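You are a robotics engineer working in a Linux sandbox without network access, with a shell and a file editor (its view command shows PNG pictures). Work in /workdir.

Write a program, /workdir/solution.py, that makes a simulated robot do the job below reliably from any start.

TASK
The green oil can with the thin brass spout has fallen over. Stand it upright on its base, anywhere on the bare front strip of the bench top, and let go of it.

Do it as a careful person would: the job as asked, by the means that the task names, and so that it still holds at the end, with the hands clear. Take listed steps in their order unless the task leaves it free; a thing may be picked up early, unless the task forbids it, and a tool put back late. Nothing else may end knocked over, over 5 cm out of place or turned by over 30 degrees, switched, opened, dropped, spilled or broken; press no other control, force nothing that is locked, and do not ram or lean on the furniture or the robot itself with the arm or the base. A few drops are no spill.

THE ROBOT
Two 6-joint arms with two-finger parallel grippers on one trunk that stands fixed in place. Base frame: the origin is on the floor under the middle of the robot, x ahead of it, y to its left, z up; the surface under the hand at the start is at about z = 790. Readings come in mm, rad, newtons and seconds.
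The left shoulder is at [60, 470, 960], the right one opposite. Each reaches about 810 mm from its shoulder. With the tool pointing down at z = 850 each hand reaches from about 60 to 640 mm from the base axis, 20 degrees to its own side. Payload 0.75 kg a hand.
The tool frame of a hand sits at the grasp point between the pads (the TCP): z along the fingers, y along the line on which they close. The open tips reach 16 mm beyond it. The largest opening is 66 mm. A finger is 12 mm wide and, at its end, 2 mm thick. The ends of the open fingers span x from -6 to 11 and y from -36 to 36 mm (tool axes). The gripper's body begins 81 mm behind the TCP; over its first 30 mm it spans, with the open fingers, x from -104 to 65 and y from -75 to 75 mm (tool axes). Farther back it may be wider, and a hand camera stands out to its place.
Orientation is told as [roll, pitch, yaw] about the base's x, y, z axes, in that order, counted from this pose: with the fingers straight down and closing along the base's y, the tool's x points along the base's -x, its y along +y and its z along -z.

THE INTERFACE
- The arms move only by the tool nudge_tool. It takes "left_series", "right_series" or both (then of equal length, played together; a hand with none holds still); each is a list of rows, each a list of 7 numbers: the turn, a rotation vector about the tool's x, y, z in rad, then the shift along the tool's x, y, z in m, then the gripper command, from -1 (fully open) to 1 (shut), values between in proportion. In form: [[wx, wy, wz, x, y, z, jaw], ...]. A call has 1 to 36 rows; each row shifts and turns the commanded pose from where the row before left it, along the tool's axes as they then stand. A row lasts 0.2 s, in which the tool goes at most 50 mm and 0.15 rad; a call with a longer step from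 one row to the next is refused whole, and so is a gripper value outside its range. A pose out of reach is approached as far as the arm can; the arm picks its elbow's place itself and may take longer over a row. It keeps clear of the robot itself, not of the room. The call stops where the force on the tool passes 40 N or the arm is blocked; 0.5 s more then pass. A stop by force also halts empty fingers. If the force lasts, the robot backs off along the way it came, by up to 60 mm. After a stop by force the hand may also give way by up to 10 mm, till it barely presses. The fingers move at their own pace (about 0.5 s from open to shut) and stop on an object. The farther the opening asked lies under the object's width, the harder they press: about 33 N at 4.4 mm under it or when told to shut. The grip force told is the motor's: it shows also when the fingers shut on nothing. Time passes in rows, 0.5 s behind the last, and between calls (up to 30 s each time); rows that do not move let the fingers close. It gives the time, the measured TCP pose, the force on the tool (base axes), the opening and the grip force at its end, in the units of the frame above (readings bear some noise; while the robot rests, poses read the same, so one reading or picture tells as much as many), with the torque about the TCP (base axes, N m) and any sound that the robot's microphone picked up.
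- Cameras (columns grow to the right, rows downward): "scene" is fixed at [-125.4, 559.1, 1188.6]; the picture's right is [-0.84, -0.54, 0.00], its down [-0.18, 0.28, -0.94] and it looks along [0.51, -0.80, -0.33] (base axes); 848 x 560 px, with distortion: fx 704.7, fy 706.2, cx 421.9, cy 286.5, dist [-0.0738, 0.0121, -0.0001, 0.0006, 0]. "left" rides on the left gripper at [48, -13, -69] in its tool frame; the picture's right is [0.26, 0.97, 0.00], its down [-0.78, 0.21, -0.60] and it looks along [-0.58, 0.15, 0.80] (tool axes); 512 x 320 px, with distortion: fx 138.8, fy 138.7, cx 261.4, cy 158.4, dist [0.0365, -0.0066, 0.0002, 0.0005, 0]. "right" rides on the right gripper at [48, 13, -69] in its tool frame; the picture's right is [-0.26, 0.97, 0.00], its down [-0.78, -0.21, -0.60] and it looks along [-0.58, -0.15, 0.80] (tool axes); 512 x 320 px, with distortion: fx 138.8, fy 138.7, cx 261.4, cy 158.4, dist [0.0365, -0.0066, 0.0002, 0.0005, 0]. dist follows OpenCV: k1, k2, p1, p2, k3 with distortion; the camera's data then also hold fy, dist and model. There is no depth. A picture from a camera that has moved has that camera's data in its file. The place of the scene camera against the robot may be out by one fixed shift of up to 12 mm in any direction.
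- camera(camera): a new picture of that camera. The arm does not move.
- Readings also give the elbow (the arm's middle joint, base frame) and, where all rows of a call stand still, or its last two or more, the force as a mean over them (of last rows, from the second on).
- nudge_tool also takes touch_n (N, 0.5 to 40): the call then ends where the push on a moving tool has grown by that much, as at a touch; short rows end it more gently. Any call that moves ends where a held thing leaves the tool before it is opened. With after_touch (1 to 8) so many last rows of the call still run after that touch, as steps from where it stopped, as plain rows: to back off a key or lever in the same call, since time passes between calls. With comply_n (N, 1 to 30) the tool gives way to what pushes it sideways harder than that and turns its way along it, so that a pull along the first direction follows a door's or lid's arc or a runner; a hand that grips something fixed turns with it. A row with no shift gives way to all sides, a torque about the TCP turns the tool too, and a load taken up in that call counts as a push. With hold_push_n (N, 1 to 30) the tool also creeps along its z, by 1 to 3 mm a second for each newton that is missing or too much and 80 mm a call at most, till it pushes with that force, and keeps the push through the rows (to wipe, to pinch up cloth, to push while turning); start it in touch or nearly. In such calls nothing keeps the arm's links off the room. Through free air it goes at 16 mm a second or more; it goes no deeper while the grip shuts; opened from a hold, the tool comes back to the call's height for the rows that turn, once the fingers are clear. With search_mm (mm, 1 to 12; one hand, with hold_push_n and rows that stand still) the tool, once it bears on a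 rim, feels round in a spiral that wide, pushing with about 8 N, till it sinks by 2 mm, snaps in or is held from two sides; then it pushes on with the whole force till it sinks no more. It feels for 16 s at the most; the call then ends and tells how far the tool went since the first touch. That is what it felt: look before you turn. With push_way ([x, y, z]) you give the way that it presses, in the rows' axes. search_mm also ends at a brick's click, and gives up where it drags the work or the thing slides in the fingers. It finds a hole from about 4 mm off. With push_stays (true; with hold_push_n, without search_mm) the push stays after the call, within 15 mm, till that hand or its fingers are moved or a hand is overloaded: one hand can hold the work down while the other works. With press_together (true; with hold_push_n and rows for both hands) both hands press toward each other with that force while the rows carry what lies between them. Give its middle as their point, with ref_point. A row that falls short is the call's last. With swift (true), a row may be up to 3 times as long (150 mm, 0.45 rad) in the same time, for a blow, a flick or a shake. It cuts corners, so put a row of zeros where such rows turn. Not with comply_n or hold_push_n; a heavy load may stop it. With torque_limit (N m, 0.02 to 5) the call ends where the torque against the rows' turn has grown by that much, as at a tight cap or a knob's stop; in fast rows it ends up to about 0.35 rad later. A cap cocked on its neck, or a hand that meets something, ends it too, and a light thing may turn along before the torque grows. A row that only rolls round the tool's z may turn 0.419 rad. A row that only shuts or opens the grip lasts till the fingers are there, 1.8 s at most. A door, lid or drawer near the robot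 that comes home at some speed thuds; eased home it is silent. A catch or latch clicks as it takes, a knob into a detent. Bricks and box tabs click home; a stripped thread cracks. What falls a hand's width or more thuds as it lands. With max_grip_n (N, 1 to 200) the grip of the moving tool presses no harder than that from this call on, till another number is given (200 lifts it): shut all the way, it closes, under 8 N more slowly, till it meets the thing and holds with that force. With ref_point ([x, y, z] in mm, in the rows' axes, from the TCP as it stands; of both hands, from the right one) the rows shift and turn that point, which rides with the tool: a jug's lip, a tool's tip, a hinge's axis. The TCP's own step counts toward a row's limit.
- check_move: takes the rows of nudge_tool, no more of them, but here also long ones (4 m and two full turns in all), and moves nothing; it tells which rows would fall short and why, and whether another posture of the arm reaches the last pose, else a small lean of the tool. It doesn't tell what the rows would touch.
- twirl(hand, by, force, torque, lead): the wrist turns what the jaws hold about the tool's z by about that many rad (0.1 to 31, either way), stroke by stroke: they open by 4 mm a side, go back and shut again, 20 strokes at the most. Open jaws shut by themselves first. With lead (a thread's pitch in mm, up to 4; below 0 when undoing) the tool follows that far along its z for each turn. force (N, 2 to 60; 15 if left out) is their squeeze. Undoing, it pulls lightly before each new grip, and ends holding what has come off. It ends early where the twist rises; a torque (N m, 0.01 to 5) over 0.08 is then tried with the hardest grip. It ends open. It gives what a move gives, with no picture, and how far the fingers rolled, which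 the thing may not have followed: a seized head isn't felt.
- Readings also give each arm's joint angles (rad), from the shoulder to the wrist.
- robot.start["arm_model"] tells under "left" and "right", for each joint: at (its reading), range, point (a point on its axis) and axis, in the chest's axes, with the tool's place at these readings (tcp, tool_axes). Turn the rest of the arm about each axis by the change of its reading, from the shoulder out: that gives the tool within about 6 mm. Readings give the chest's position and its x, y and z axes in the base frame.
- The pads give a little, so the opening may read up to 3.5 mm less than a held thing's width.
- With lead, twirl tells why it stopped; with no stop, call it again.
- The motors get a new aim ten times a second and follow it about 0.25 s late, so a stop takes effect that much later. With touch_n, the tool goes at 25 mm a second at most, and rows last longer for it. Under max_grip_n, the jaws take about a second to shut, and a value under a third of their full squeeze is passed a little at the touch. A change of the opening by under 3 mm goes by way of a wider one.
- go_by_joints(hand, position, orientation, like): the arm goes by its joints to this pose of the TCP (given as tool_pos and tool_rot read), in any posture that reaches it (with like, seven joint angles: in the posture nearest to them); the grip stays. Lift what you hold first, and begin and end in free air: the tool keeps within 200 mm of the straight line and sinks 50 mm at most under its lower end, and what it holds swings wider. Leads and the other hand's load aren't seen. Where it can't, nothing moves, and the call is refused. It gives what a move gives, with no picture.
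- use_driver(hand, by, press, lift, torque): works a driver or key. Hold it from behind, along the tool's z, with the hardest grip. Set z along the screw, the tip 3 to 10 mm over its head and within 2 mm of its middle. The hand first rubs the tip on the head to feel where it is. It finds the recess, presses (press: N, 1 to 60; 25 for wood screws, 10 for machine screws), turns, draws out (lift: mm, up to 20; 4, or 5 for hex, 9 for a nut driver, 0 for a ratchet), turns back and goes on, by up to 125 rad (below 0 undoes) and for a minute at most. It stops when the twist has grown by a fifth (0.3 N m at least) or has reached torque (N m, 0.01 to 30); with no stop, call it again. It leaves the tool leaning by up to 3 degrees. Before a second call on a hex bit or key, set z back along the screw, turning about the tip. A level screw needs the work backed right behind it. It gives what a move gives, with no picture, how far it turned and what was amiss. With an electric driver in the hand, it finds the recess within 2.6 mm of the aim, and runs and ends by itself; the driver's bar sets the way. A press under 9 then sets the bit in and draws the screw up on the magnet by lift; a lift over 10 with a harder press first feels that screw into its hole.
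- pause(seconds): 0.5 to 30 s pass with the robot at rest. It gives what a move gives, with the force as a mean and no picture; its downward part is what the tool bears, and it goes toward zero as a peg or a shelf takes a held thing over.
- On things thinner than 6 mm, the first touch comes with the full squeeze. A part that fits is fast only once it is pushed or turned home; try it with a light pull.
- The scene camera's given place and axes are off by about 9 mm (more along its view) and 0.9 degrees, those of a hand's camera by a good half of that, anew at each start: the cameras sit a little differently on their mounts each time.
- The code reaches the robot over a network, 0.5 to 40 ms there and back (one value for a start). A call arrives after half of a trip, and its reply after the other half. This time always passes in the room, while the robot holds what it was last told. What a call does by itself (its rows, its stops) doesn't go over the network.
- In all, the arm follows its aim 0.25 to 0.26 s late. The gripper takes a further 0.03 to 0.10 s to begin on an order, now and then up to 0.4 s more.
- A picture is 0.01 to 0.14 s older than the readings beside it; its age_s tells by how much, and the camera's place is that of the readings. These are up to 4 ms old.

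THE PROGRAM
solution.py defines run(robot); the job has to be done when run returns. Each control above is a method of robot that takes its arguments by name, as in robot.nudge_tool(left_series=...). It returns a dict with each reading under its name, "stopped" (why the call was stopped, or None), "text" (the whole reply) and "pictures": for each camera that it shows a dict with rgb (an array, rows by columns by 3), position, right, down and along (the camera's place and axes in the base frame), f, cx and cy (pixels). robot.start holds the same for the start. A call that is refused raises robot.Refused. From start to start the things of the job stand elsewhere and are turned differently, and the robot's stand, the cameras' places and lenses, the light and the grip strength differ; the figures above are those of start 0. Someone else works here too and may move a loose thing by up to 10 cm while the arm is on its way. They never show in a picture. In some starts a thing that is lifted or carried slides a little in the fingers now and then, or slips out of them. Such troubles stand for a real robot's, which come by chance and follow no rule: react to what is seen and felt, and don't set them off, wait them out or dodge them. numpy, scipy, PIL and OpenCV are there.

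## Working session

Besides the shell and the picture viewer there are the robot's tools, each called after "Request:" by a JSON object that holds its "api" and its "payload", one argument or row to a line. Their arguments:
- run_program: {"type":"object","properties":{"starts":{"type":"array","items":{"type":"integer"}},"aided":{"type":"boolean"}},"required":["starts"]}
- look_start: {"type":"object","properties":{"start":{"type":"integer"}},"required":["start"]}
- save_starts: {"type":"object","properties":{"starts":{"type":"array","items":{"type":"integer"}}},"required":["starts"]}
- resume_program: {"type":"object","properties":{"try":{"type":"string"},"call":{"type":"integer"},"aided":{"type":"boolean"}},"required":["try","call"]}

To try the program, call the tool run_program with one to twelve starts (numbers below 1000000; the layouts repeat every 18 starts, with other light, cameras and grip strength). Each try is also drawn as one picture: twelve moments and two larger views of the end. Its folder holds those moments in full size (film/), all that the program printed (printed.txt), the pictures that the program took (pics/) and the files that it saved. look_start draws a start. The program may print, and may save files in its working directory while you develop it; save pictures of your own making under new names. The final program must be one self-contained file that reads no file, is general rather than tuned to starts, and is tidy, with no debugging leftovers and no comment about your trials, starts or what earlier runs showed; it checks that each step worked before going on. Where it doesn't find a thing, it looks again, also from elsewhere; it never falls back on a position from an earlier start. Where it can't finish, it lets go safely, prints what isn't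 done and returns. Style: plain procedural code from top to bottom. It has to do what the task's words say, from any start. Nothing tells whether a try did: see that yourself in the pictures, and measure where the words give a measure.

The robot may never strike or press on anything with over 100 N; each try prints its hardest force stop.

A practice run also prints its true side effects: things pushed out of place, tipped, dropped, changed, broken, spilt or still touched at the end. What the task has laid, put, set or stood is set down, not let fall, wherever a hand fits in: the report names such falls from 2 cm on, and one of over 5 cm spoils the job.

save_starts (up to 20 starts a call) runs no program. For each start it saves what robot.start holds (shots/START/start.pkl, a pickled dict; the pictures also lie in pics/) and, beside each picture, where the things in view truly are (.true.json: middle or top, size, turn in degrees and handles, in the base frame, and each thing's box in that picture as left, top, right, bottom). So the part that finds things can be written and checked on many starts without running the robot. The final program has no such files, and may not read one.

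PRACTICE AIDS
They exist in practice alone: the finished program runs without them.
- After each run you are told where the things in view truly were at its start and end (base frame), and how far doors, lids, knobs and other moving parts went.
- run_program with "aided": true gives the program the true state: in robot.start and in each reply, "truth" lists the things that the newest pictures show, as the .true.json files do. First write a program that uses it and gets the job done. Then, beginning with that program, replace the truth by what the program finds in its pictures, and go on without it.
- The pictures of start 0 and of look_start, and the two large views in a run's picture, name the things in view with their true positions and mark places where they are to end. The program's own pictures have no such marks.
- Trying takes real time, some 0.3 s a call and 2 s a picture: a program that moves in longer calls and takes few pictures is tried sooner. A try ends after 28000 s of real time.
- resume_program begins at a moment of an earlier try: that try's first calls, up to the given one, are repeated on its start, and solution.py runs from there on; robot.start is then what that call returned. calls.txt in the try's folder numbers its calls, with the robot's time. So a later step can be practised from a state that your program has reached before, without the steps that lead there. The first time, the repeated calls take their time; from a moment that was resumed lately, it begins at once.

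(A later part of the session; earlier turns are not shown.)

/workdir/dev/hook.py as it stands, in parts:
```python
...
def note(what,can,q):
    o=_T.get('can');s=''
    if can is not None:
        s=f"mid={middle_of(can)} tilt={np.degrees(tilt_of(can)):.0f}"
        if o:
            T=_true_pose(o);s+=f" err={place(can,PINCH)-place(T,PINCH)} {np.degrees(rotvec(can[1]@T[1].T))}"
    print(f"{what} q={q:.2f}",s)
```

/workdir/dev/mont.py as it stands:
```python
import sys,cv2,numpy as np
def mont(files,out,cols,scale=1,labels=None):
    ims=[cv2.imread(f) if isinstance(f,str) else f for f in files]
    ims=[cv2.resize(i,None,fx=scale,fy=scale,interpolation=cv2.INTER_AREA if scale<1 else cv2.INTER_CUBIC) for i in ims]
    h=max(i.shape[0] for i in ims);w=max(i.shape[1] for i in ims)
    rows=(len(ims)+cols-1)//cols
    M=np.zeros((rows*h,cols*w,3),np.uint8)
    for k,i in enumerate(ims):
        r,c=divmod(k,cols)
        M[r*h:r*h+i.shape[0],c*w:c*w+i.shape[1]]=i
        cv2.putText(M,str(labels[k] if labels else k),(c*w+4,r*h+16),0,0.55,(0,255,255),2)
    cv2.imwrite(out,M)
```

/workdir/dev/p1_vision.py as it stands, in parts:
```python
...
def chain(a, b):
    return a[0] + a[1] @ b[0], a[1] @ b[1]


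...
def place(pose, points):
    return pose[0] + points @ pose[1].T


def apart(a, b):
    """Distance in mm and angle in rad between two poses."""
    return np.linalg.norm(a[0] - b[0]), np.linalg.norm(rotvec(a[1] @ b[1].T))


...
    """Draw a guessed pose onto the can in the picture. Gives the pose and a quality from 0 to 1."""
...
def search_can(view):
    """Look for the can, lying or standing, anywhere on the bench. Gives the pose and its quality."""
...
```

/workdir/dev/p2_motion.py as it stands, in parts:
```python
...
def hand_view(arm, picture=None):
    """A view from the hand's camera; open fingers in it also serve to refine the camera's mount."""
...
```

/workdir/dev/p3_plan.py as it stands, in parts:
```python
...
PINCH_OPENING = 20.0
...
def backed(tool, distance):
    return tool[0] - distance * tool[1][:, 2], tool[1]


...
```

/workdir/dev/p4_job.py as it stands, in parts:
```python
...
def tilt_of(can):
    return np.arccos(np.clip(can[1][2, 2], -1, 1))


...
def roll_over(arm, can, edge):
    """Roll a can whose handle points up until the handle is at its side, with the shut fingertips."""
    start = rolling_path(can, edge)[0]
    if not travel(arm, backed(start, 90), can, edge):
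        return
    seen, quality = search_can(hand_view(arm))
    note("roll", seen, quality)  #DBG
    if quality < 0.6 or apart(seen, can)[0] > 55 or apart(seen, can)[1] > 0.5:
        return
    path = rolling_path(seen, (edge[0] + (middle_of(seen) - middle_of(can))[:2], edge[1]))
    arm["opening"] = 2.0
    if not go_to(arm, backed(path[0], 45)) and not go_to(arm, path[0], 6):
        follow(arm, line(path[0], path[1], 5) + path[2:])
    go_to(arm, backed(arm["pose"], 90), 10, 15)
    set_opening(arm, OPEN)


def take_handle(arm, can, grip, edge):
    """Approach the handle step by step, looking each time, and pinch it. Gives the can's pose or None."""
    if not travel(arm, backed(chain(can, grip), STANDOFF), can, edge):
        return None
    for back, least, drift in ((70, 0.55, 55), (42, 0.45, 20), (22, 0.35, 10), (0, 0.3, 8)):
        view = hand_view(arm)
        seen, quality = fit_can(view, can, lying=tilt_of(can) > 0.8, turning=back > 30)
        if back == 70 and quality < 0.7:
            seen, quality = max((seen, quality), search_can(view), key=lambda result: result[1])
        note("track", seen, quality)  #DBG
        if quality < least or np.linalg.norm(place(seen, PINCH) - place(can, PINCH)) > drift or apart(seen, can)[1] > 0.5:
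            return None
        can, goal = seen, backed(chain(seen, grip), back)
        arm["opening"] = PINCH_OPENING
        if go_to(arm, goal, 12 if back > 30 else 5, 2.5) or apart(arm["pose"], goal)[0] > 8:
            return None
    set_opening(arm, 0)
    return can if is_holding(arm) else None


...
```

```bash
cd /workdir/dev; cat p1_vision.py
```

```text
"""Stand the fallen oil can upright on the front strip of the bench.

Lengths are in mm, in the base frame. A pose is a pair (position, rotation matrix).
The can's frame has its origin in the middle of the base, z up its axis and x toward the handle.
"""
import itertools

import cv2
import numpy as np
from scipy.interpolate import CubicSpline
from scipy.ndimage import gaussian_filter1d, map_coordinates
from scipy.spatial.distance import cdist
from scipy.spatial.transform import Rotation

BENCH_Z = 790.0
STRIP_DEPTH = 250.0
UP = np.array([0.0, 0.0, 1.0])

# The can's shape: (radius, height) of its round parts, (x, height) along its thin parts.
RADIUS = 38.5
BODY = np.array([[36.1, 0.0], [RADIUS, 2.5], [RADIUS, 69.3], [14.1, 100.6]])
COLLAR = np.array([[19.5, 98.5], [19.5, 111.0]])
STEM = np.array([[8.3, 111.0], [8.3, 132.0]])
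SPOUT = np.array([[-3.7, 135.4], [-15.4, 155.3], [-34.6, 171.5], [-61.4, 180.8], [-90.9, 183.1], [-118.8, 181.5]])
HANDLE = np.array([[19.5, 106.4], [48.5, 103.2], [61.9, 93.8], [62.9, 69.3], [62.9, 37.5], [55.8, 26.1], [40.8, 19.6]])
LEVER = np.array([[8.0, 127.0], [25.0, 131.0], [45.0, 128.0], [62.0, 120.0]])

# Edges of an open finger that its hand's camera sees against the background (tool axes, +y finger).
FINGER_EDGES = [([6.95, 35.57, 16.43], [13.38, 48.64, -14.69], np.linspace(0.08, 1, 12)),
                ([6.01, 33.0, 16.58], [-2.56, 33.0, 16.71], np.linspace(0.3, 0.7, 3)),
                ([-2.56, 33.0, 16.71], [-16.13, 36.59, -21.37], np.linspace(0.08, 1, 12))]
# Blade and knuckle of a shut finger, as corners of two convex pieces.
FINGER_PIECES = [[(7, 0, 17), (-3, 0, 17), (7, 3, 17), (14, 16, -15), (22, 22, -41), (22, 5, -41), (-25, 4, -45)],
                 [(22, 5, -41), (22, 28, -41), (22, 31, -46), (22, 30, -64), (22, 6, -64), (-25, 4, -45), (-25, 6, -75)]]


# ---------------------------------------------------------------- geometry

def unit(v):
    return v / (np.linalg.norm(v, axis=-1, keepdims=True) + 1e-12)


def turn(rotvec):
    return Rotation.from_rotvec(rotvec).as_matrix()


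def rotvec(R):
    return Rotation.from_matrix(R).as_rotvec()


def chain(a, b):
    return a[0] + a[1] @ b[0], a[1] @ b[1]


def invert(a):
    return -a[1].T @ a[0], a[1].T


def place(pose, points):
    return pose[0] + points @ pose[1].T


def apart(a, b):
    """Distance in mm and angle in rad between two poses."""
    return np.linalg.norm(a[0] - b[0]), np.linalg.norm(rotvec(a[1] @ b[1].T))


def lying_axes(heading, roll):
    """Axes of a can that lies with its top toward the heading; at roll 0 its handle points up."""
    axis = np.array([np.cos(heading), np.sin(heading), 0.0])
    handle = turn(axis * roll) @ UP
    return np.c_[handle, np.cross(axis, handle), axis]


def rings(profile):
    a = np.linspace(0, 2 * np.pi, 60, endpoint=False)
    return np.concatenate([np.c_[r * np.cos(a), r * np.sin(a), np.full(60, z)] for r, z in profile])


def in_can_plane(xz):
    return np.c_[xz[:, 0], np.zeros(len(xz)), xz[:, 1]]


ROUND_PARTS = [rings(BODY), rings(COLLAR), rings(STEM)]
SPOUT_LINE = in_can_plane(CubicSpline(np.arange(6), SPOUT)(np.linspace(0, 5, 26)))
HANDLE_LINE = in_can_plane(np.array([np.interp(np.linspace(0, 6, 31), np.arange(7), c) for c in HANDLE.T]).T)


# ---------------------------------------------------------------- pictures

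def make_view(picture, shift=None):
    """A picture's lens data, camera pose and colour maps; shift corrects the camera's mount."""
    pose = np.array(picture["position"], float), Rotation.from_matrix(
        np.array([picture["right"], picture["down"], picture["along"]], float).T).as_matrix()
    if shift is not None:
        pose = chain(pose, shift)
    image = np.asarray(picture["rgb"], np.float32)
    some = image[::3, ::3].reshape(-1, 3)
    level = some.mean(1)
    grey = some[(level >= np.percentile(level, 65)) & (level <= np.percentile(level, 97))] + 1
    white = np.median(grey / grey.mean(1, keepdims=True), 0) * np.median(grey.mean(1))
    image = cv2.GaussianBlur(image, (0, 0), 0.6) / white
    r, g, b = image[..., 0], image[..., 1], image[..., 2]
    return {"pose": pose, "focal": np.array([picture["f"], picture.get("fy", picture["f"])]),
            "centre": np.array([picture["cx"], picture["cy"]]),
            "dist": np.array(picture.get("dist", np.zeros(5)), float), "size": np.array(image.shape[1::-1]),
            "image": image, "green": g - np.maximum(r, b), "brass": np.minimum(r, g) - b, "light": image.mean(2),
            "fingers": np.zeros(image.shape[:2], np.float32)}


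def project(view, points):
    local = (np.asarray(points) - view["pose"][0]) @ view["pose"][1]
    depth = np.maximum(local[..., 2], 1.0)
    x, y = local[..., 0] / depth, local[..., 1] / depth
    k1, k2, p1, p2, k3 = view["dist"]
    r2 = np.minimum(x * x + y * y, 6.0)
    gain = 1 + k1 * r2 + k2 * r2 ** 2 + k3 * r2 ** 3
    xy = np.clip(x * y, -3, 3)
    bent = np.stack([x * gain + 2 * p1 * xy + p2 * (r2 + 2 * np.minimum(x * x, 6)),
                     y * gain + 2 * p2 * xy + p1 * (r2 + 2 * np.minimum(y * y, 6))], -1)
    return bent * view["focal"] + view["centre"]


def mask_fingers(view, tool, width):
    for piece, side in itertools.product(FINGER_PIECES, (1, -1)):
        corners = project(view, place(tool, np.add(piece, [0, width / 2, 0]) * [1, side, 1]))
        cv2.fillConvexPoly(view["fingers"], cv2.convexHull(np.clip(corners, -3000, 3000).astype(np.int32)), 1.0)
    view["fingers"] = cv2.dilate(view["fingers"], np.ones((7, 7)))


def sight_line(view, pixel):
    flat = ((np.asarray(pixel, float) - view["centre"]) / view["focal"]).reshape(1, 1, 2)
    x, y = cv2.undistortPoints(flat, np.eye(3), view["dist"]).ravel()
    return unit(view["pose"][1] @ [x, y, 1.0])


def in_picture(view, pixels, margin=3):
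    return np.all((pixels >= margin) & (pixels <= view["size"] - 1 - margin), axis=-1)


def sample(image, pixels):
    return map_coordinates(image, [pixels[..., 1], pixels[..., 0]], order=1, mode="nearest")


def across(pixels, normals, offsets):
    return pixels[:, None] + normals[:, None] * offsets[None, :, None]


def normals_of(tangents):
    return unit(tangents[:, ::-1] * [1, -1])


def peak_offset(values, index, offsets):
    """Sub-sample place of the peak at the given index in each row."""
    rows = np.arange(len(values))
    a, b, c = values[rows, index - 1], values[rows, index], values[rows, index + 1]
    return offsets[index] + 0.25 * np.clip((a - c) / np.minimum(a - 2 * b + c, -1e-9), -2, 2)


def robust_step(misses, scale, prior):
    """One Gauss-Newton step over six numbers; misses and prior give residuals for a trial step."""
    def linear(f):
        now = f(np.zeros(6))
        return now, np.array([(f(0.05 * e) - now) / 0.05 for e in np.eye(6)]).T
    r, J = linear(misses)
    s, K = linear(prior)
    w = 1 / (1 + (r / scale) ** 2)
    return -np.linalg.solve(J.T @ (J * w[:, None]) + K.T @ K + 0.01 * np.eye(6), J.T @ (w * r) + K.T @ s)


def fit_mount(picture, tool):
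    """How the hand camera truly sits against its given place, from the outline of the open fingers."""
    view = make_view(picture)
    given = chain(invert(tool), view["pose"])
    points, ahead, inner = [], [], []
    for side in ([1, 1, 1], [1, -1, 1]):
        for a, b, shares in FINGER_EDGES:
            for share in shares:
                points.append((a + share * np.subtract(b, a)) * side)
                ahead.append(points[-1] + unit(np.subtract(b, a)) * side)
                inner.append(np.multiply([2, 38, 0], side))
    points, ahead, inner = np.array(points), np.array(ahead), np.array(inner, float)

    def seen(x, which):
        return project(dict(view, pose=chain(given, (x[:3], turn(x[3:] / 100)))), which)

    def outline(x):
        pixels = seen(x, points)
        normals = normals_of(seen(x, ahead) - pixels)
        return pixels, normals * np.sign(((pixels - seen(x, inner)) * normals).sum(1))[:, None]

    log_light = np.log(view["light"] + 0.05)
    best, x = -np.inf, np.zeros(6)
    slide = np.stack(np.meshgrid(np.arange(-12, 13, 1.5), np.arange(-12, 13, 1.5)), -1).reshape(-1, 2)
    for depth in np.arange(-24, 25, 3.0):
        normals = outline(np.array([0, 0, depth, 0, 0, 0]))[1]
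        shifts = np.c_[slide, np.full(len(slide), depth)]
        pixels = seen(np.zeros(6), points - (shifts @ given[1].T)[:, None])
        contrast = np.clip(sample(log_light, pixels + 2 * normals) - sample(log_light, pixels - 2 * normals), -1, 1)
        if contrast.sum(1).max() > best:
            best, x = contrast.sum(1).max(), np.r_[shifts[contrast.sum(1).argmax()], 0, 0, 0]

    good = 0.0
    for reach in (5, 4, 3, 3, 2, 2):
        pixels, normals = outline(x)
        offsets = np.arange(-reach - 3, reach + 3.1, 0.5)
        light = sample(view["light"], across(pixels, normals, offsets))
        rise = gaussian_filter1d(light, 1.0, order=1, axis=1, mode="nearest")
        index = 6 + np.argmax(rise[:, 6:-6], 1)
        rows = np.arange(len(index))
        found = light[rows, index + 5] > np.maximum(2 * light[rows, index - 5], 0.3)
        if found.sum() < 15:
            return (np.zeros(3), np.eye(3)), 0.0
        edge = pixels + peak_offset(rise, index, offsets)[:, None] * normals

        def misses(step):
            return ((seen(x + step, points) - edge) * normals).sum(1)[found]
        x = x + robust_step(misses, reach / 5, lambda step: (x + step) * [0.15, 0.15, 0.07, 1, 1, 1])
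        good = np.sum(np.abs(misses(np.zeros(6))) < 0.5) / len(points)
    return (x[:3], turn(x[3:] / 100)), good


def hidden_by_can(points, eye):
    """Which points (can frame) the round parts hide from the eye."""
    way = points[:, None] + unit(eye - points)[:, None] * np.arange(2, 130, 3.0)[None, :, None]
    radius = np.interp(way[..., 2], [0, 0.1, 69.3, 98.4, 98.5, 111, 111.1, 132, 132.1],
                       [0, RADIUS, RADIUS, 16, 19.5, 19.5, 8.3, 8.3, 0])
    return np.any(np.hypot(way[..., 0], way[..., 1]) < radius - 1, 1)


def depth_inside(hull, pixels):
    return np.array([cv2.pointPolygonTest(hull, (float(x), float(y)), True) for x, y in pixels])


def trace_can(view, can, reach):
    """Find the outlines of body, collar and stem and the middle lines of spout and handle near a pose.

    Gives, for the model points in sight: part number, point, image normal, image match, whether found."""
    eye = (view["pose"][0] - can[0]) @ can[1]
    shapes = [project(view, place(can, part)).astype(np.float32) for part in ROUND_PARTS]
    hulls = [cv2.convexHull(shape) for shape in shapes]
    traced = []
    for part in range(5):
        if part < 3:
            loop = cv2.convexHull(shapes[part], returnPoints=False).ravel()
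            loop = np.r_[loop, loop[0]]
            line, flat = ROUND_PARTS[part][loop], shapes[part][loop]
            length = np.r_[0, np.cumsum(np.linalg.norm(np.diff(flat, axis=0), axis=1) + 1e-6)]
            at = np.interp(np.linspace(0, length[-1], (70, 36, 16)[part], endpoint=False), length, np.arange(len(loop)))
        else:
            line = SPOUT_LINE if part == 3 else HANDLE_LINE
            flat = project(view, place(can, line))
            at = np.arange(len(line) - 1) + 0.5
        first = np.minimum(at.astype(int), len(line) - 2)
        points = line[first] + (at - first)[:, None] * (line[first + 1] - line[first])
        pixels = project(view, place(can, points))
        normals = normals_of(flat[first + 1] - flat[first])
        shown = in_picture(view, pixels) & ~hidden_by_can(points, eye) & (sample(view["fingers"], pixels) < 0.5)
        for other in ([1], [2], [1], [0, 1, 2], [0, 1, 2])[part]:
            shown &= depth_inside(hulls[other], pixels) < (-2 if part < 3 else -4)
        if part == 2:
            shown &= points[:, 2] < STEM[1, 1] - 2
        colour = view["green" if part in (0, 4) else "brass"]
        rows = np.arange(len(points))
        if part < 3:
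            normals *= np.sign(((pixels - shapes[part].mean(0)) * normals).sum(1))[:, None]
            offsets = np.arange(-reach - 3, reach + 3.1, 0.5)
            strip = across(pixels, normals, offsets)
            tone, light = sample(colour, strip), sample(view["light"], strip)
            fall = -gaussian_filter1d(tone, 1.2, order=1, axis=1, mode="nearest")
            index = 6 + np.argmax(fall[:, 6:-6], 1)
            offset = peak_offset(fall, index, offsets)
            found = (fall[rows, index] > 0.004) & (tone[rows, index + 5] < 0.4 * tone[rows, index - 5])
            found &= fall[rows, index] >= np.maximum(fall[rows, index - 1], fall[rows, index + 1])
            # Where something black borders the outline it may be a finger in front of the can.
            shown &= np.where(found, light[rows, index + 5], light[:, len(offsets) // 2]) > 0.2
        else:
            offsets = np.arange(-reach - 14, reach + 14.1, 0.5)
            strip = across(pixels, normals, offsets)
            tone = sample(colour, strip)
            index = 28 + np.argmax(tone[:, 28:-28], 1)
            low = tone < 0.3 * tone[rows, index][:, None]
            columns = np.arange(len(offsets))
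            left = np.where(low & (columns < index[:, None]), columns, -1).max(1)
            right = np.where(low & (columns > index[:, None]), columns, len(offsets)).min(1)
            found = (tone[rows, index] > 0.03) & (left >= 0) & (right < len(offsets))
            offset = offsets[0] + 0.25 * (left + right)
            shown &= found | (sample(view["light"], pixels) > 0.2)
        match = pixels + offset[:, None] * normals
        found &= in_picture(view, match, 2) & (sample(view["fingers"], match) < 0.5)
        traced.append([a[shown] for a in (np.full(len(points), part), points, normals, match, found)])
    return [np.concatenate(column) for column in zip(*traced)]


def fit_can(view, can, reaches=(14, 12, 10, 8, 6, 5, 4, 3, 3), lying=False, turning=True):
    """Draw a guessed pose onto the can in the picture. Gives the pose and a quality from 0 to 1."""
    guess = can

    def moved(step):
        middle, spin = can[0] + 70 * can[1][:, 2], turn(step[3:] / 100)
        return middle + step[:3] + spin @ (can[0] - middle), spin @ can[1]

    def prior(step):
        position, axes = moved(step)
        resting = [(position[2] + 50 * axes[2, 2] - BENCH_Z - RADIUS) / 15, axes[2, 2] / 0.15]
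        return np.r_[0.2 * step, np.multiply(resting, lying), rotvec(axes @ guess[1].T) * (0 if turning else 1000)]

    for reach in reaches:
        part, points, normals, match, found = trace_can(view, can, reach)
        if found.sum() < 15:
            return can, 0.0

        def misses(step):
            return ((project(view, place(moved(step), points)) - match) * normals).sum(1)[found]
        can = moved(robust_step(misses, reach / 3, prior))
    allowed = np.maximum(1.3, view["focal"][0] / np.linalg.norm(place(can, points) - view["pose"][0], axis=1))
    hit = found & (np.abs(((project(view, place(can, points)) - match) * normals).sum(1)) < allowed)
    groups = ((part == 0, 35), ((part == 1) | (part == 2), 8), (part >= 3, 12))
    shares = [hit[group].sum() / max(group.sum(), least) for group, least in groups]
    return can, float(np.dot(shares, [0.5, 0.2, 0.3]))


def search_can(view):
    """Look for the can, lying or standing, anywhere on the bench. Gives the pose and its quality."""
    green = view["green"] / (view["light"] + 0.1) > 0.1
    brass = view["brass"] / (view["light"] + 0.1) > 0.15
    count, _, stats, middles = cv2.connectedComponentsWithStats(green.astype(np.uint8))
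    far_green, far_brass = (cv2.distanceTransform((~m).astype(np.uint8), cv2.DIST_L2, 3) for m in (green, brass))
    angles = np.linspace(0, 2 * np.pi, 24, endpoint=False)
    tries = np.array([lying_axes(h, r) for h in angles for r in angles] + [turn(UP * h) for h in angles])
    marks = [(far_brass, np.array([[0, 0, 105.0], [0, 0, 120.0]])), (far_brass, SPOUT_LINE[::3]),
             (far_green, HANDLE_LINE[4:26:3])]
    guesses = []
    for blob in 1 + np.argsort(-stats[1:, cv2.CC_STAT_AREA])[:6]:
        way = sight_line(view, middles[blob])
        if way[2] > -0.1:
            continue
        middle = view["pose"][0] + way * (BENCH_Z + RADIUS + 3 - view["pose"][0][2]) / way[2]
        scale = view["focal"][0] / ((middle - view["pose"][0]) @ view["pose"][1][:, 2])
        if not (0.2 < stats[blob, cv2.CC_STAT_AREA] / (6500 * scale ** 2) < 3.5 and 100 < middle[0] < 700):
            continue
        bases = middle - 46 * tries[:, :, 2]
        costs = np.zeros(len(tries))
        for distance, points in marks:
            pixels = project(view, bases[:, None] + np.einsum("nij,kj->nki", tries, points))
            miss = np.minimum(sample(distance, pixels) / scale, 30)
            costs += np.where(in_picture(view, pixels, 0), miss, 12).mean(1)
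        picked = []
        for i in np.argsort(costs):
            if len(picked) < 4 and all(np.trace(tries[i] @ tries[j].T) < 2.5 for j in picked):
                picked.append(i)
                guesses.append((costs[i], (bases[i], tries[i]), scale))
    best = None, 0.0
    for _, guess, scale in sorted(guesses, key=lambda g: g[0])[:6]:
        reaches = np.maximum(np.round(scale * np.array([16, 14, 12, 10, 8, 6, 4, 3, 2, 0, 0])), 3)
        can, quality = fit_can(view, guess, reaches, lying=guess[1][2, 2] < 0.5)
        if quality > best[1] and abs(can[0][2] + 45 * can[1][2, 2] - BENCH_Z - 42) < 45:
            best = can, quality
        if best[1] > 0.9:
            break
    return best



def map_bench(view, can):
    """The bench's front edge (a point and the inward normal) and the best free spot on the strip, or None."""
    middle = place(can, np.array([0, 0, 35.0]))[:2]
    cell = 4.0
    offsets = np.arange(-260, 261, cell)
    grid = middle + np.stack(np.meshgrid(offsets, offsets, indexing="ij"), -1)
    pixels = project(view, np.dstack([grid, np.full(grid.shape[:2], BENCH_Z)]))
    seen, light = in_picture(view, pixels), sample(view["light"], pixels)
    tint = sample(np.ptp(view["image"], axis=2), pixels) / (light + 0.1)
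    away = np.linalg.norm(grid - middle, axis=2)
    if np.sum(seen & (away < 110)) < 800:
        return None
    light = light / np.percentile(light[seen & (away < 110)], 75)

    best = 0.3, None
    along = np.arange(-240, 241, 8.0)[:, None]
    for angle, back in itertools.product(np.radians(np.arange(-12, 13, 1.5)), np.arange(0, 250, cell)):
        inward = np.array([np.cos(angle), np.sin(angle)])
        row = (along * [-inward[1], inward[0]] - back * inward - offsets[0]) / cell
        inner, outer = (tuple(np.clip(np.round(row + k * inward), 0, len(offsets) - 1).astype(int).T) for k in (1.5, -1.5))
        rise = np.clip(3 * (light[inner] - light[outer]), -1, 1) * (seen[inner] & seen[outer] & (light[inner] > 0.7))
        if rise.mean() > best[0]:
            best = rise.mean(), (middle - back * inward, inward)
    edge = best[1]
    if edge is None:
        return None

    silhouette = np.zeros(view["light"].shape, np.uint8)
    width = int(26 * view["focal"][0] / np.linalg.norm(view["pose"][0] - can[0])) + 1
    hull = cv2.convexHull(project(view, place(can, np.concatenate(ROUND_PARTS))).astype(np.int32))
    cv2.fillPoly(silhouette, [hull], 1)
    lines = [project(view, place(can, part)).astype(np.int32) for part in (SPOUT_LINE, HANDLE_LINE, in_can_plane(LEVER))]
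    cv2.polylines(silhouette, lines + [np.r_[hull[:, 0], hull[0]]], False, 1, width)
    bare = seen & (cv2.medianBlur(light.astype(np.float32), 5) > 0.66) & (tint < 0.25)
    free = bare | (sample(silhouette.astype(np.float32), pixels) > 0.5)
    room = cell * cv2.distanceTransform(free.astype(np.uint8), cv2.DIST_L2, 5)
    depth = (grid - edge[0]) @ edge[1]
    room = np.minimum(room, np.minimum(depth, STRIP_DEPTH - depth))
    merit = np.minimum(room, 85) - 0.15 * away
    index = np.unravel_index(np.argmax(merit), merit.shape)
    return (edge, grid[index]) if room[index] > RADIUS + 6 else None
```

```bash
cd /workdir/dev; cat p2_motion.py p3_plan.py hook.py build.sh last.sh
```

```text
# ---------------------------------------------------------------- the arm

JOINTS = [0, 1, 3, 4, 5, 6]          # the readings list one joint that is fixed
TOOL_DOWN = np.diag([-1.0, 1.0, -1.0])
OPEN = 66.0


def tool_pose(reply, hand):
    return (np.array(reply[hand + "_tool_pos"], float),
            Rotation.from_euler("xyz", reply[hand + "_tool_rot"]).as_matrix() @ TOOL_DOWN)


def make_arm(robot, hand):
    """All that is known of one arm: its joints' geometry, its readings and what it was last told."""
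    model = robot.start["arm_model"][hand]
    chest = np.array(robot.start["chest position"], float), np.array(robot.start["chest axes"], float).T
    arm = {"robot": robot, "hand": hand, "side": 1 if hand == "left" else -1,
           "opening": OPEN, "mount": None, "mount quality": 0.0,
           "zero": np.array(model["at"])[JOINTS], "range": np.array(model["range"])[JOINTS],
           "points": place(chest, np.array(model["point"])[JOINTS]),
           "axes": unit(np.array(model["axis"])[JOINTS] @ chest[1].T),
           "tcp": chain(chest, (np.array(model["tcp"]), Rotation.from_matrix(np.array(model["tool_axes"]).T).as_matrix())),
           "play": np.array([[3, 16, 8, 2, 4, 2]] * 2) / 1000}
    take_readings(arm, robot.start)
    arm["aim"] = arm["pose"]
    hand_view(arm, robot.start["pictures"][hand])
    return arm


def take_readings(arm, reply):
    hand = arm["hand"]
    arm["pose"] = tool_pose(reply, hand)
    arm["joints"] = np.array(reply[hand + "_joint angles"])[JOINTS]
    arm["width"] = reply[hand + "_grip_width"]


def forward(arm, joints):
    """The tool's pose, the Jacobian and the joints' places at these joint angles."""
    frame, points, axes = (np.zeros(3), np.eye(3)), [], []
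    for point, axis, spin in zip(arm["points"], arm["axes"], turn(arm["axes"] * (joints - arm["zero"])[:, None])):
        points.append(place(frame, point))
        axes.append(frame[1] @ axis)
        frame = chain(frame, (point - spin @ point, spin))
    tool, points, axes = chain(frame, arm["tcp"]), np.array(points), np.array(axes)
    return tool, np.r_[np.cross(axes, tool[0] - points).T, axes.T], points


def joint_change(jacobian, start, goal, damping=4.0):
    weights = np.array([1, 1, 1, 200, 200, 200])
    J = jacobian * weights[:, None]
    error = np.r_[goal[0] - start[0], rotvec(goal[1] @ start[1].T)] * weights
    return np.linalg.solve(J.T @ J + damping * np.eye(6), J.T @ error)


def solve_joints(arm, goal, joints):
    """Joint angles for a pose, found from nearby ones; also the Jacobian and whether they get there."""
    for _ in range(25):
        tool, jacobian, _ = forward(arm, joints)
        distance, angle = apart(tool, goal)
        if distance < 0.1 and angle < 0.001:
            return joints, jacobian, True
        step = joint_change(jacobian, tool, goal)
        joints = joints + step / max(1.0, np.abs(step).max() / 0.4)
    return joints, jacobian, False


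def between(a, b, share):
    return a[0] + share * (b[0] - a[0]), turn(share * rotvec(b[1] @ a[1].T)) @ a[1]


def line(a, b, step=15.0, swing=0.08):
    distance, angle = apart(a, b)
    count = int(max(1, np.ceil(distance / step), np.ceil(angle / swing)))
    return [between(a, b, (i + 1) / count) for i in range(count)]


def send(arm, aims):
    """Play commanded poses as rows. Gives why the call was stopped or fell short, or None."""
    def play(rows, **options):
        reply = arm["robot"].nudge_tool(**{arm["hand"] + "_series": rows}, **options)
        take_readings(arm, reply)
        return reply

    jaw = float(1 - 2 * arm["opening"] / OPEN)
    rows, start = [], arm["pose"]
    for goal in aims:
        for pose in line(arm["aim"], goal, 45.0, 0.14):
            shift, spin = chain(invert(arm["aim"]), pose)
            rows.append([*map(float, rotvec(spin)), *map(float, shift / 1000), jaw])
            arm["aim"] = pose
    for first in range(0, len(rows), 36):
        reply = play(rows[first:first + 36])
        short = any(key.startswith(arm["hand"] + " hand") for key in reply) or apart(arm["aim"], arm["pose"])[0] > 50
        if short and not reply["stopped"]:
            print([(k, reply[k]) for k in reply if " hand" in k])  #DBG
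            # A step back that ends at the faintest touch makes the commanded pose the measured one again.
            back = unit(chain(invert(arm["pose"]), start)[0]) * 0.004
            play([[0.0, 0.0, 0.0, *map(float, back), jaw]] * 4, touch_n=0.5)
        if short or reply["stopped"]:
            arm["aim"] = arm["pose"]
            return reply["stopped"] or "fell short"
    return None


def follow(arm, poses):
    """Go through poses, leading each joint by the play that its friction causes in that direction."""
    joints, jacobian, _ = solve_joints(arm, arm["pose"], arm["joints"])
    lead = joint_change(jacobian, arm["pose"], arm["aim"], 300.0)
    mark, start, travel, aims = joints, joints, np.zeros(6), []
    for pose in poses:
        joints, jacobian, _ = solve_joints(arm, pose, joints)
        change = joints - mark
        rising, falling = change > 0.0015, change < -0.0015
        lead = np.where(rising, np.maximum(lead, arm["play"][0]), np.where(falling, np.minimum(lead, -arm["play"][1]), lead))
        lead = np.clip(lead, -0.06, 0.06)
        travel = np.where(rising | falling, np.where(travel * change > 0, travel, 0) + change, travel)
        mark = np.where(rising | falling, joints, mark)
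        offset = jacobian @ lead
        aims.append((pose[0] + offset[:3], turn(offset[3:]) @ pose[1]))
    stopped = send(arm, aims + aims[-1:])
    if not stopped:
        lag = joint_change(jacobian, arm["pose"], arm["aim"], 300.0)
        for side, sign in enumerate((1, -1)):
            learnt = np.clip(0.4 * arm["play"][side] + 0.6 * 0.85 * sign * lag, 0, 0.04)
            arm["play"][side] = np.where(sign * travel > 0.03, learnt, arm["play"][side])
    return stopped


def go_to(arm, goal, step=15.0, within=4.0):
    """Move straight to a pose and correct what the soft joints leave over."""
    for _ in range(4):
        stopped = follow(arm, line(arm["pose"], goal, step))
        distance, angle = apart(arm["pose"], goal)
        if stopped or (distance < within and angle < within / 100):
            return stopped
    return None


def set_opening(arm, opening):
    arm["opening"] = opening
    send(arm, [arm["aim"]] * 3)


def hand_view(arm, picture=None):
    """A view from the hand's camera; open fingers in it also serve to refine the camera's mount."""
    picture = picture or arm["robot"].camera(camera=arm["hand"])["pictures"][arm["hand"]]
    if arm["width"] > OPEN - 0.5 and arm["mount quality"] < 0.9:
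        mount, quality = fit_mount(picture, arm["pose"])
        if quality > max(arm["mount quality"], 0.3):
            arm["mount"], arm["mount quality"] = mount, quality
    view = make_view(picture, arm["mount"])
    mask_fingers(view, arm["pose"], arm["width"])
    return view


def scene_view(robot):
    return make_view(robot.camera(camera="scene")["pictures"]["scene"])


# ---------------------------------------------------------------- planning

PLATFORM_X, PLATFORM_Z = 200.0, 835.0          # front edge and top of the robot's own stand
PINCH = np.array([62.9, 0.0, 72.0])            # where the fingers take the handle's strap
PINCH_OPENING = 20.0
CARRY_GAP = 27.0
STANDOFF = 105.0


def box(x, y, z, step):
    ticks = [np.linspace(a, b, int((b - a) / step) + 2) for a, b in (x, y, z)]
    return np.array(np.meshgrid(*ticks)).reshape(3, -1).T


HAND = np.r_[box((-33, 33), (-75, 75), (-102, -78), 35), box((44, 68), (-28, 28), (-92, -66), 30),
             box((-125, -60), (-22, 22), (-150, -95), 35), box((-35, 30), (-32, 32), (-230, -110), 40)]
FINGERS = box((-6, 11), (-36, 36), (-30, 16), 40)
CAN_SOLID = np.r_[ROUND_PARTS[0][::3], HANDLE_LINE]


def pinch_pose(side, lean, flip, skew):
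    """The tool's pose in the can's frame: it comes along the strap's flat, leaning toward the can's top."""
    out = turn(UP * skew) @ [0.0, side, 0.0]
    z = -(np.cos(lean) * out + np.sin(lean) * UP)
    x = flip * (np.cos(lean) * UP - np.sin(lean) * out)
    axes = np.c_[x, np.cross(z, x), z]
    return PINCH - axes @ [2.0, 0.0, 0.0], axes


def backed(tool, distance):
    return tool[0] - distance * tool[1][:, 2], tool[1]


def room_gap(points, edge):
    """The least gap between points and the bench, the things behind its strip and the robot's stand."""
    height = points[:, 2] - BENCH_Z
    behind = (points[:, :2] - edge[0]) @ edge[1] - STRIP_DEPTH
    machine = np.maximum(-behind, height - 60 - 0.7 * np.maximum(behind, 0))
    stand = np.maximum(points[:, 0] - PLATFORM_X, points[:, 2] - PLATFORM_Z)
    return min(height.min(), machine.min(), stand.min())


def joint_margin(arm, joints):
    """How far in rad the joints are from their ends and the wrist from being stretched straight."""
    return min((joints - arm["range"][:, 0]).min(), (arm["range"][:, 1] - joints).min(), joints[4] - 0.15, joints[2] - 0.3)


def posture_for(arm, goal):
    """Joint angles with the wrist bent the usual way for a pose, or None."""
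    shoulder = arm["points"][1]
    bearing = np.arctan2(*(backed(goal, 200)[0] - shoulder)[1::-1])
    rest = np.arctan2(*(arm["tcp"][0] - shoulder)[1::-1])
    first = arm["zero"][0] + (bearing - rest) * np.sign(arm["axes"][0, 2])
    for twist in (0.0, 1.4, -1.4):
        joints, _, solved = solve_joints(arm, goal, np.array([first, 0.5, 1.5, twist, 1.1, 0.0]))
        if joints[4] < 0:
            joints = joints * [1, 1, 1, 1, -1, 1] + [0, 0, 0, np.pi, 0, np.pi]
        joints, _, solved = solve_joints(arm, goal, (joints + np.pi) % (2 * np.pi) - np.pi)
        if solved and joint_margin(arm, joints) > 0:
            return joints
    return None


def path_margin(arm, poses, joints):
    """The least joint margin along poses, the joints' total travel and their last angles."""
    margin, travel = np.inf, 0.0
    for pose in poses:
        after, _, solved = solve_joints(arm, pose, joints)
        margin = min(margin, joint_margin(arm, after) if solved else -1.0)
        travel, joints = travel + np.abs(after - joints).max(), after
        if margin < 0:
            break
    return margin, travel, joints


def raising_path(can, spot, swivel, count):
    """Poses of the can from where it is to upright over the spot, always just clear of the bench."""
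    axis = can[1][:, 2]
    tip_up = unit(np.cross(axis, UP)) * np.arccos(np.clip(axis[2], -1, 1))
    start = can[0] + 45 * axis
    spout = place(can, SPOUT_LINE)
    poses = []
    for share in np.linspace(0, 1, count + 1):
        axes = turn(UP * swivel * share) @ turn(tip_up * share) @ can[1]
        position = np.r_[start[:2] + share ** 2 * (spot - start[:2]), 0.0] - 45 * axes[:, 2]
        position[2] = BENCH_Z + CARRY_GAP - (CAN_SOLID @ axes[2]).min()
        # A spout that hangs over the front edge rises where it is, without swinging toward the robot.
        now = place((position, axes), SPOUT_LINE)
        low = np.clip((PLATFORM_Z + 45 - now[:, 2]) / 35, 0, 1)
        position[0] += np.max(low * np.maximum(min(spout[:, 0].min(), PLATFORM_X + 30) - now[:, 0], 0))
        poses.append((position, axes))
    return poses


def plan_raising(arm, joints, can, grip, spot, edge):
    """The best swivel for raising the can that is held by grip (tool in can frame). Gives (merit, swivel)."""
    best = -np.inf, None
    for swivel in np.radians(np.arange(-150, 151, 15)):
        tools = [chain(pose, grip) for pose in raising_path(can, spot, swivel, 8)]
        down = tools[-1][0] - CARRY_GAP * UP, tools[-1][1]
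        tools += [down, backed(down, 80)]
        gap = min(room_gap(place(tool, HAND), edge) for tool in tools[1:])
        if gap < 8:
            continue
        margin, travel, _ = path_margin(arm, tools, joints)
        crossing = max(down[1][1, 2] * arm["side"], 0)
        merit = min(gap, 30) + 60 * min(margin, 0.4) - 5 * travel - 25 * crossing
        if margin > 0.03 and merit > best[0]:
            best = merit, swivel
    return best


def plan_pinch(arms, can, spot, edge):
    """The arm and pinch (tool in can frame) with the most room for taking, raising and releasing the can."""
    options = []
    for side, skew in itertools.product((1, -1), (0, 0.2, -0.2)):
        for flip, lean in ((1, 0.59), (1, 0.66), (1, 0.73), (1, 0.8), (-1, 0.3), (-1, 0.42), (-1, 0.55)):
            grip = pinch_pose(side, lean, flip, skew)
            tool = chain(can, grip)
            gap = min(room_gap(place(backed(tool, back), HAND), edge) for back in (0, 70))
            if gap < 6 or tool[1][2, 2] > -0.5:
                continue
            for arm in arms:
                joints = posture_for(arm, backed(tool, STANDOFF))
                if joints is None:
                    continue
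                margin, _, joints = path_margin(arm, [backed(tool, 45), tool], joints)
                if margin > 0.03:
                    merit = min(gap, 30) + 60 * min(margin, 0.35) - 50 * abs(skew) + 8 * flip + 5 * (arm is arms[0])
                    options.append((merit, arm, grip, joints, (side, flip, skew, lean, gap)))
    best = -np.inf, None, None
    for merit, arm, grip, joints, info in sorted(options, key=lambda option: -option[0]):
        if merit + 55 < best[0]:
            break
        later = plan_raising(arm, joints, can, grip, spot, edge)[0]
        if merit + later > best[0]:
            best = merit + later, arm, grip
            print("plan", arm["hand"], np.round(info, 2).tolist(), round(merit), round(later), np.degrees(joints).round())  #DBG
    return best[1:]


def rolling_path(can, edge):
    """Fingertip poses that push an upward handle over to the side on which the spout has more room."""
    axis = unit(can[1][:, 2] * [1, 1, 0])
    centre = place(can, np.array([0.0, 0.0, 62.0]))
    axes = np.c_[axis, np.cross(-UP, axis), -UP]
    best = -np.inf, None
    for way in (np.cross(UP, axis), np.cross(axis, UP)):
        rise = np.arctan2(can[1][2, 0], can[1][:, 0] @ way)
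        room, points = 25.0, []
        for rolled in np.linspace(0, rise - 0.28, 16):
            moved = centre + RADIUS * rolled * way
            spout = moved + (place(can, SPOUT_LINE) - centre) @ turn(np.cross(UP, way) * rolled).T
            beyond = np.maximum((edge[0] - spout[:, :2]) @ edge[1], spout[:, 2] - BENCH_Z)
            room = min(room, beyond.min(), np.maximum(spout[:, 0] - PLATFORM_X, spout[:, 2] - PLATFORM_Z).min() + 15)
            c, s = np.cos(rise - rolled), np.sin(rise - rolled)
            points.append(moved + (PINCH[0] * c - 7 * s - 9.5) * way + (PINCH[0] * s + 7 * c) * UP)
        if room - 15 * rise > best[0]:
            best = room - 15 * rise, [(point, axes) for point in [points[0] - 14 * way] + points]
    return best[1]

# ---- development hooks
import pickle as _pk
np.set_printoptions(suppress=True, precision=1, linewidth=200)
_T = {}
def _true_pose(o):
    c=np.array(o['centre']);h=np.array(o['handles'][0]);d=h-c
    yaw=np.radians(o['yaw']);t=np.radians(o['tilt']);best=None
    for az in np.radians(np.arange(0,360,1.0)):
        a=np.array([np.cos(az)*np.sin(t),np.sin(az)*np.sin(t),np.cos(t)])
        x=d-(d@a)*a;x/=np.linalg.norm(x)
        e=abs(d@a+33)+(abs(np.angle(np.exp(1j*(np.arctan2(x[1],x[0])-yaw))))*90*np.hypot(x[0],x[1]))
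        if best is None or e<best[0]: best=(e,a,x)
    e,a,x=best
    return c-93*a+30.5*x,np.c_[x,np.cross(a,x),a]
def _truth(reply):
    for o in reply.get('truth') or []:
        if o['name']=='oil can': _T['can']=o
_take=take_readings
def take_readings(arm,reply):
    _take(arm,reply);_truth(reply);h=arm['hand'];_T['r']=reply
_send=send
_L=open('log.txt','w')
_print=print
def print(*a):
    _print(*a,file=_L,flush=True)
    if isinstance(a[0],str) and a[0].startswith(('The oil','Not done')): _print(*a)
def send(arm,aims):
    s=_send(arm,aims);r=_T['r'];h=arm['hand'];o=_T.get('can')
    print(f"   t={r['t']} n={len(aims)} {h[0]} p={arm['pose'][0]} lag={arm['aim'][0]-arm['pose'][0]} F={r[h+'_wrist_force']} w={arm['width']}/{r[h+'_finger_force']} q={np.degrees(arm['joints']).round(0)}",s or '',r.get('sound') or '',(o['centre'],o['yaw'],o['tilt'],o['handles'][0][2]) if o else '')
    return s
def note(what,can,q):
    o=_T.get('can');s=''
    if can is not None:
        s=f"mid={middle_of(can)} tilt={np.degrees(tilt_of(can)):.0f}"
        if o:
            T=_true_pose(o);s+=f" err={place(can,PINCH)-place(T,PINCH)} {np.degrees(rotvec(can[1]@T[1].T))}"
    print(f"{what} q={q:.2f}",s)
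#!/bin/bash
cd /workdir/dev
if [ "$1" = final ]; then cat p1_vision.py p2_motion.py p3_plan.py p4_job.py | grep -v '#DBG' > ../solution.py
else cat p1_vision.py p2_motion.py p3_plan.py p4_job.py hook.py $1 > ../solution.py; fi
python -m py_compile ../solution.py
#!/bin/bash
# usage: last.sh runnumber [width] [grep]
d=$(ls -d /workdir/runs/${1}*|tail -1); echo $d; grep -E "${3:-.}" $d/log.txt | sed 's/\.0\b//g; s/  */ /g' | cut -c1-${2:-200}
```

```bash
cd /workdir/dev; ./last.sh 011_start7 150 "track|survey|roll|plan" | head -30; ls /workdir/runs/011_start7*/pics | head -30; cat pics.py
```

```text
/workdir/runs/011_start7
survey q=0.89 mid=[392.6 190.7 814.8] tilt=95 err=[ 0.4 16.3 -16.7] [-5.4 -5.6 1.5]
roll q=0.64 mid=[389.4 184.6 823.1] tilt=89 err=[ 4.5 9.6 -5.3] [-4.8 1.1 1.9]
survey q=0.95 mid=[398. 142.7 818.2] tilt=86 err=[ 7.9 14.8 2. ] [-10.2 3.7 3.1]
plan left [1, 1, 0, 0.59, 65.21] 64 30 [ 58. 27. 103. -46. 31. 112.]
plan left [1, 1, 0, 0.66, 59.19] 64 41 [ 60. 28. 104. -54. 33. 121.]
plan left [1, 1, 0, 0.73, 53.08] 64 41 [ 62. 28. 104. -62. 36. 129.]
plan left [1, 1, 0, 0.8, 46.91] 64 42 [ 63. 30. 104. -68. 39. 135.]
track q=0.84 mid=[400.2 134.5 829.6] tilt=90 err=[9.5 4.1 3.5] [-2.1 0.5 3.3]
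track q=0.73 mid=[400.4 135. 830.7] tilt=92 err=[9.3 4.4 2.5] [-0.7 -1.3 3.2]
track q=0.47 mid=[399.9 134.8 830.9] tilt=92 err=[8.8 4.1 2.7] [-0.7 -1.3 3.2]
track q=0.21 mid=[400.3 136.9 830.1] tilt=92 err=[9.1 6.2 1.8] [-0.7 -1.3 3.2]
survey q=0.94 mid=[395.9 143.8 821.4] tilt=87 err=[ 6.2 13.7 -2.1] [-3.6 3.7 3.6]
plan left [1, 1, 0, 0.59, 63.15] 64 31 [ 60. 30. 99. -43. 39. 107.]
plan left [1, 1, 0, 0.66, 56.92] 64 42 [ 62. 30. 99. -50. 40. 114.]
plan left [1, 1, 0, 0.73, 50.6] 64 42 [ 63. 31. 100. -56. 42. 121.]
plan left [1, 1, 0, 0.8, 44.23] 64 42 [ 65. 32. 100. -62. 45. 126.]
track q=0.79 mid=[399.9 135.4 829.8] tilt=91 err=[9.3 4.9 3.3] [-1.9 0.1 3.5]
track q=0.65 mid=[400.3 135.6 830.7] tilt=92 err=[9.3 4.9 2.2] [-0.4 -1.3 3.4]
track q=0.50 mid=[400.3 135.3 830.6] tilt=92 err=[9.3 4.5 2.1] [-0.4 -1.3 3.4]
track q=0.18 mid=[400.9 138.2 830.1] tilt=92 err=[9.9 7.4 1.5] [-0.4 -1.3 3.4]
survey q=0.95 mid=[395.9 143.6 821.5] tilt=87 err=[ 6.2 13.6 -1.7] [-3.9 3.7 3.6]
plan left [1, 1, 0, 0.59, 63.42] 64 31 [ 60. 30. 99. -43. 39. 107.]
plan left [1, 1, 0, 0.66, 57.19] 64 42 [ 62. 30. 99. -50. 40. 114.]
plan left [1, 1, 0, 0.73, 50.88] 64 42 [ 63. 31. 100. -56. 42. 121.]
plan left [1, 1, 0, 0.8, 44.52] 64 42 [ 65. 32. 100. -62. 45. 127.]
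track q=0.80 mid=[400.3 135.5 829.6] tilt=91 err=[9.6 5.1 3.5] [-2.2 0.1 3.4]
track q=0.71 mid=[400.7 135.6 830.9] tilt=92 err=[9.7 4.9 2.5] [-0.5 -1.3 3.3]
track q=0.50 mid=[399.9 134.9 830.9] tilt=92 err=[8.9 4.2 2.5] [-0.5 -1.3 3.3]
track q=0.22 mid=[400.8 138. 830.1] tilt=92 err=[9.8 7.3 1.7] [-0.5 -1.3 3.3]
000_left.json
000_left.png
000_right.json
000_right.png
000_scene.json
000_scene.png
003_left.json
003_left.png
006_left.json
006_left.png
015_left.json
015_left.png
018_left.json
018_left.png
020_left.json
020_left.png
022_left.json
022_left.png
025_left.json
025_left.png
032_left.json
032_left.png
035_left.json
035_left.png
037_left.json
037_left.png
039_left.json
039_left.png
041_left.json
041_left.png
import sys,glob,os
from mont import *
d=sorted(glob.glob('/workdir/runs/*'))[-1] if len(sys.argv)<2 or sys.argv[1]=='-' else glob.glob(f'/workdir/runs/{sys.argv[1]}*')[0]
pat=sys.argv[2] if len(sys.argv)>2 else 'left'
f=sorted(glob.glob(d+f'/pics/*{pat}.png'))
if len(sys.argv)>3: f=eval('f['+sys.argv[3]+']')
mont(f,'/workdir/dev/m.png',4 if len(f)>6 else 3,(0.75 if len(f)>6 else 1) if pat!='scene' else 0.5,[os.path.basename(x)[:3] for x in f])
```

```bash
cd /workdir/dev; python pics.py 011_start7 left 1:7
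```

```text
(no output)
```

View /workdir/dev/m.png

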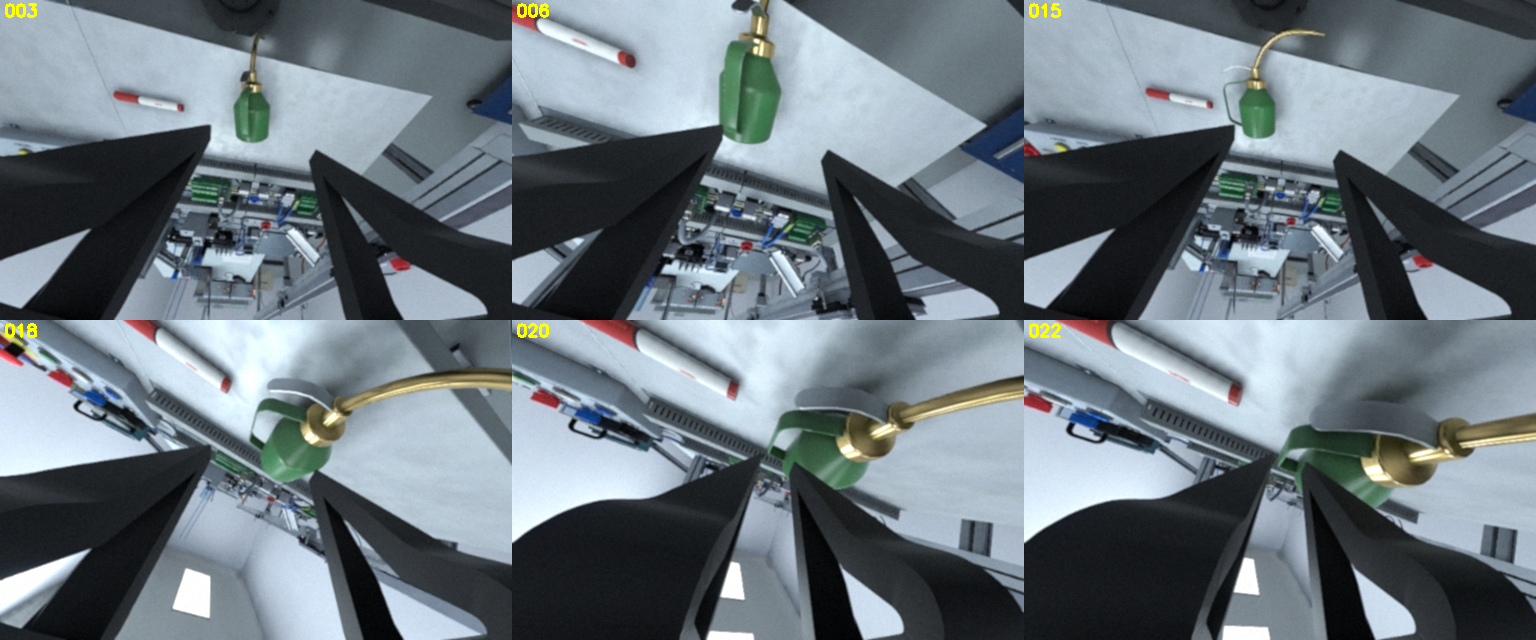

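```bash
cd /workdir/dev; python - <<'E'
s=open('p4_job.py').read()
old=s[s.index("    for back, least, drift in"):s.index("        arm[\"opening\"] = PINCH_OPENING\n")]
new='''    for back, least, drift in ((70, 0.55, 55), (42, 0.4, 20), (22, 0.4, 6), (0, 0.4, 4)):
        view = hand_view(arm)
        seen, quality = fit_can(view, can, lying=tilt_of(can) > 0.8, turning=back > 30)
        if back == 70 and quality < 0.7:
            seen, quality = max((seen, quality), search_can(view), key=lambda result: result[1])
        note("track", seen, quality)  #DBG
        if quality > least and np.linalg.norm(place(seen, PINCH) - place(can, PINCH)) < drift and apart(seen, can)[1] < 0.5:
            can = seen
        elif back > 30 or quality < 0.1:
            # From nearer by, fingers and lever hide much of the can, so there a poor fit is only passed over.
            return None
        goal = backed(chain(can, grip), back)
'''
s=s.replace(old,new)
s=s.replace("if quality < 0.6 or apart(seen, can)[0] > 55","if quality < 0.45 or apart(seen, can)[0] > 55")
open('p4_job.py','w').write(s)
s=open('p3_plan.py').read()
s=s.replace("merit = min(gap, 30) + 60 * min(margin, 0.35) - 50 * abs(skew) + 8 * flip + 5 * (arm is arms[0])",
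"merit = min(gap, 30) + 60 * min(margin, 0.35) - 50 * abs(skew) + 8 * flip + 5 * (arm is arms[0])\n                    merit -= 30 * max(lean - 0.66, 0)")
open('p3_plan.py','w').write(s)
E
./build.sh
```

```text
(no output)
```

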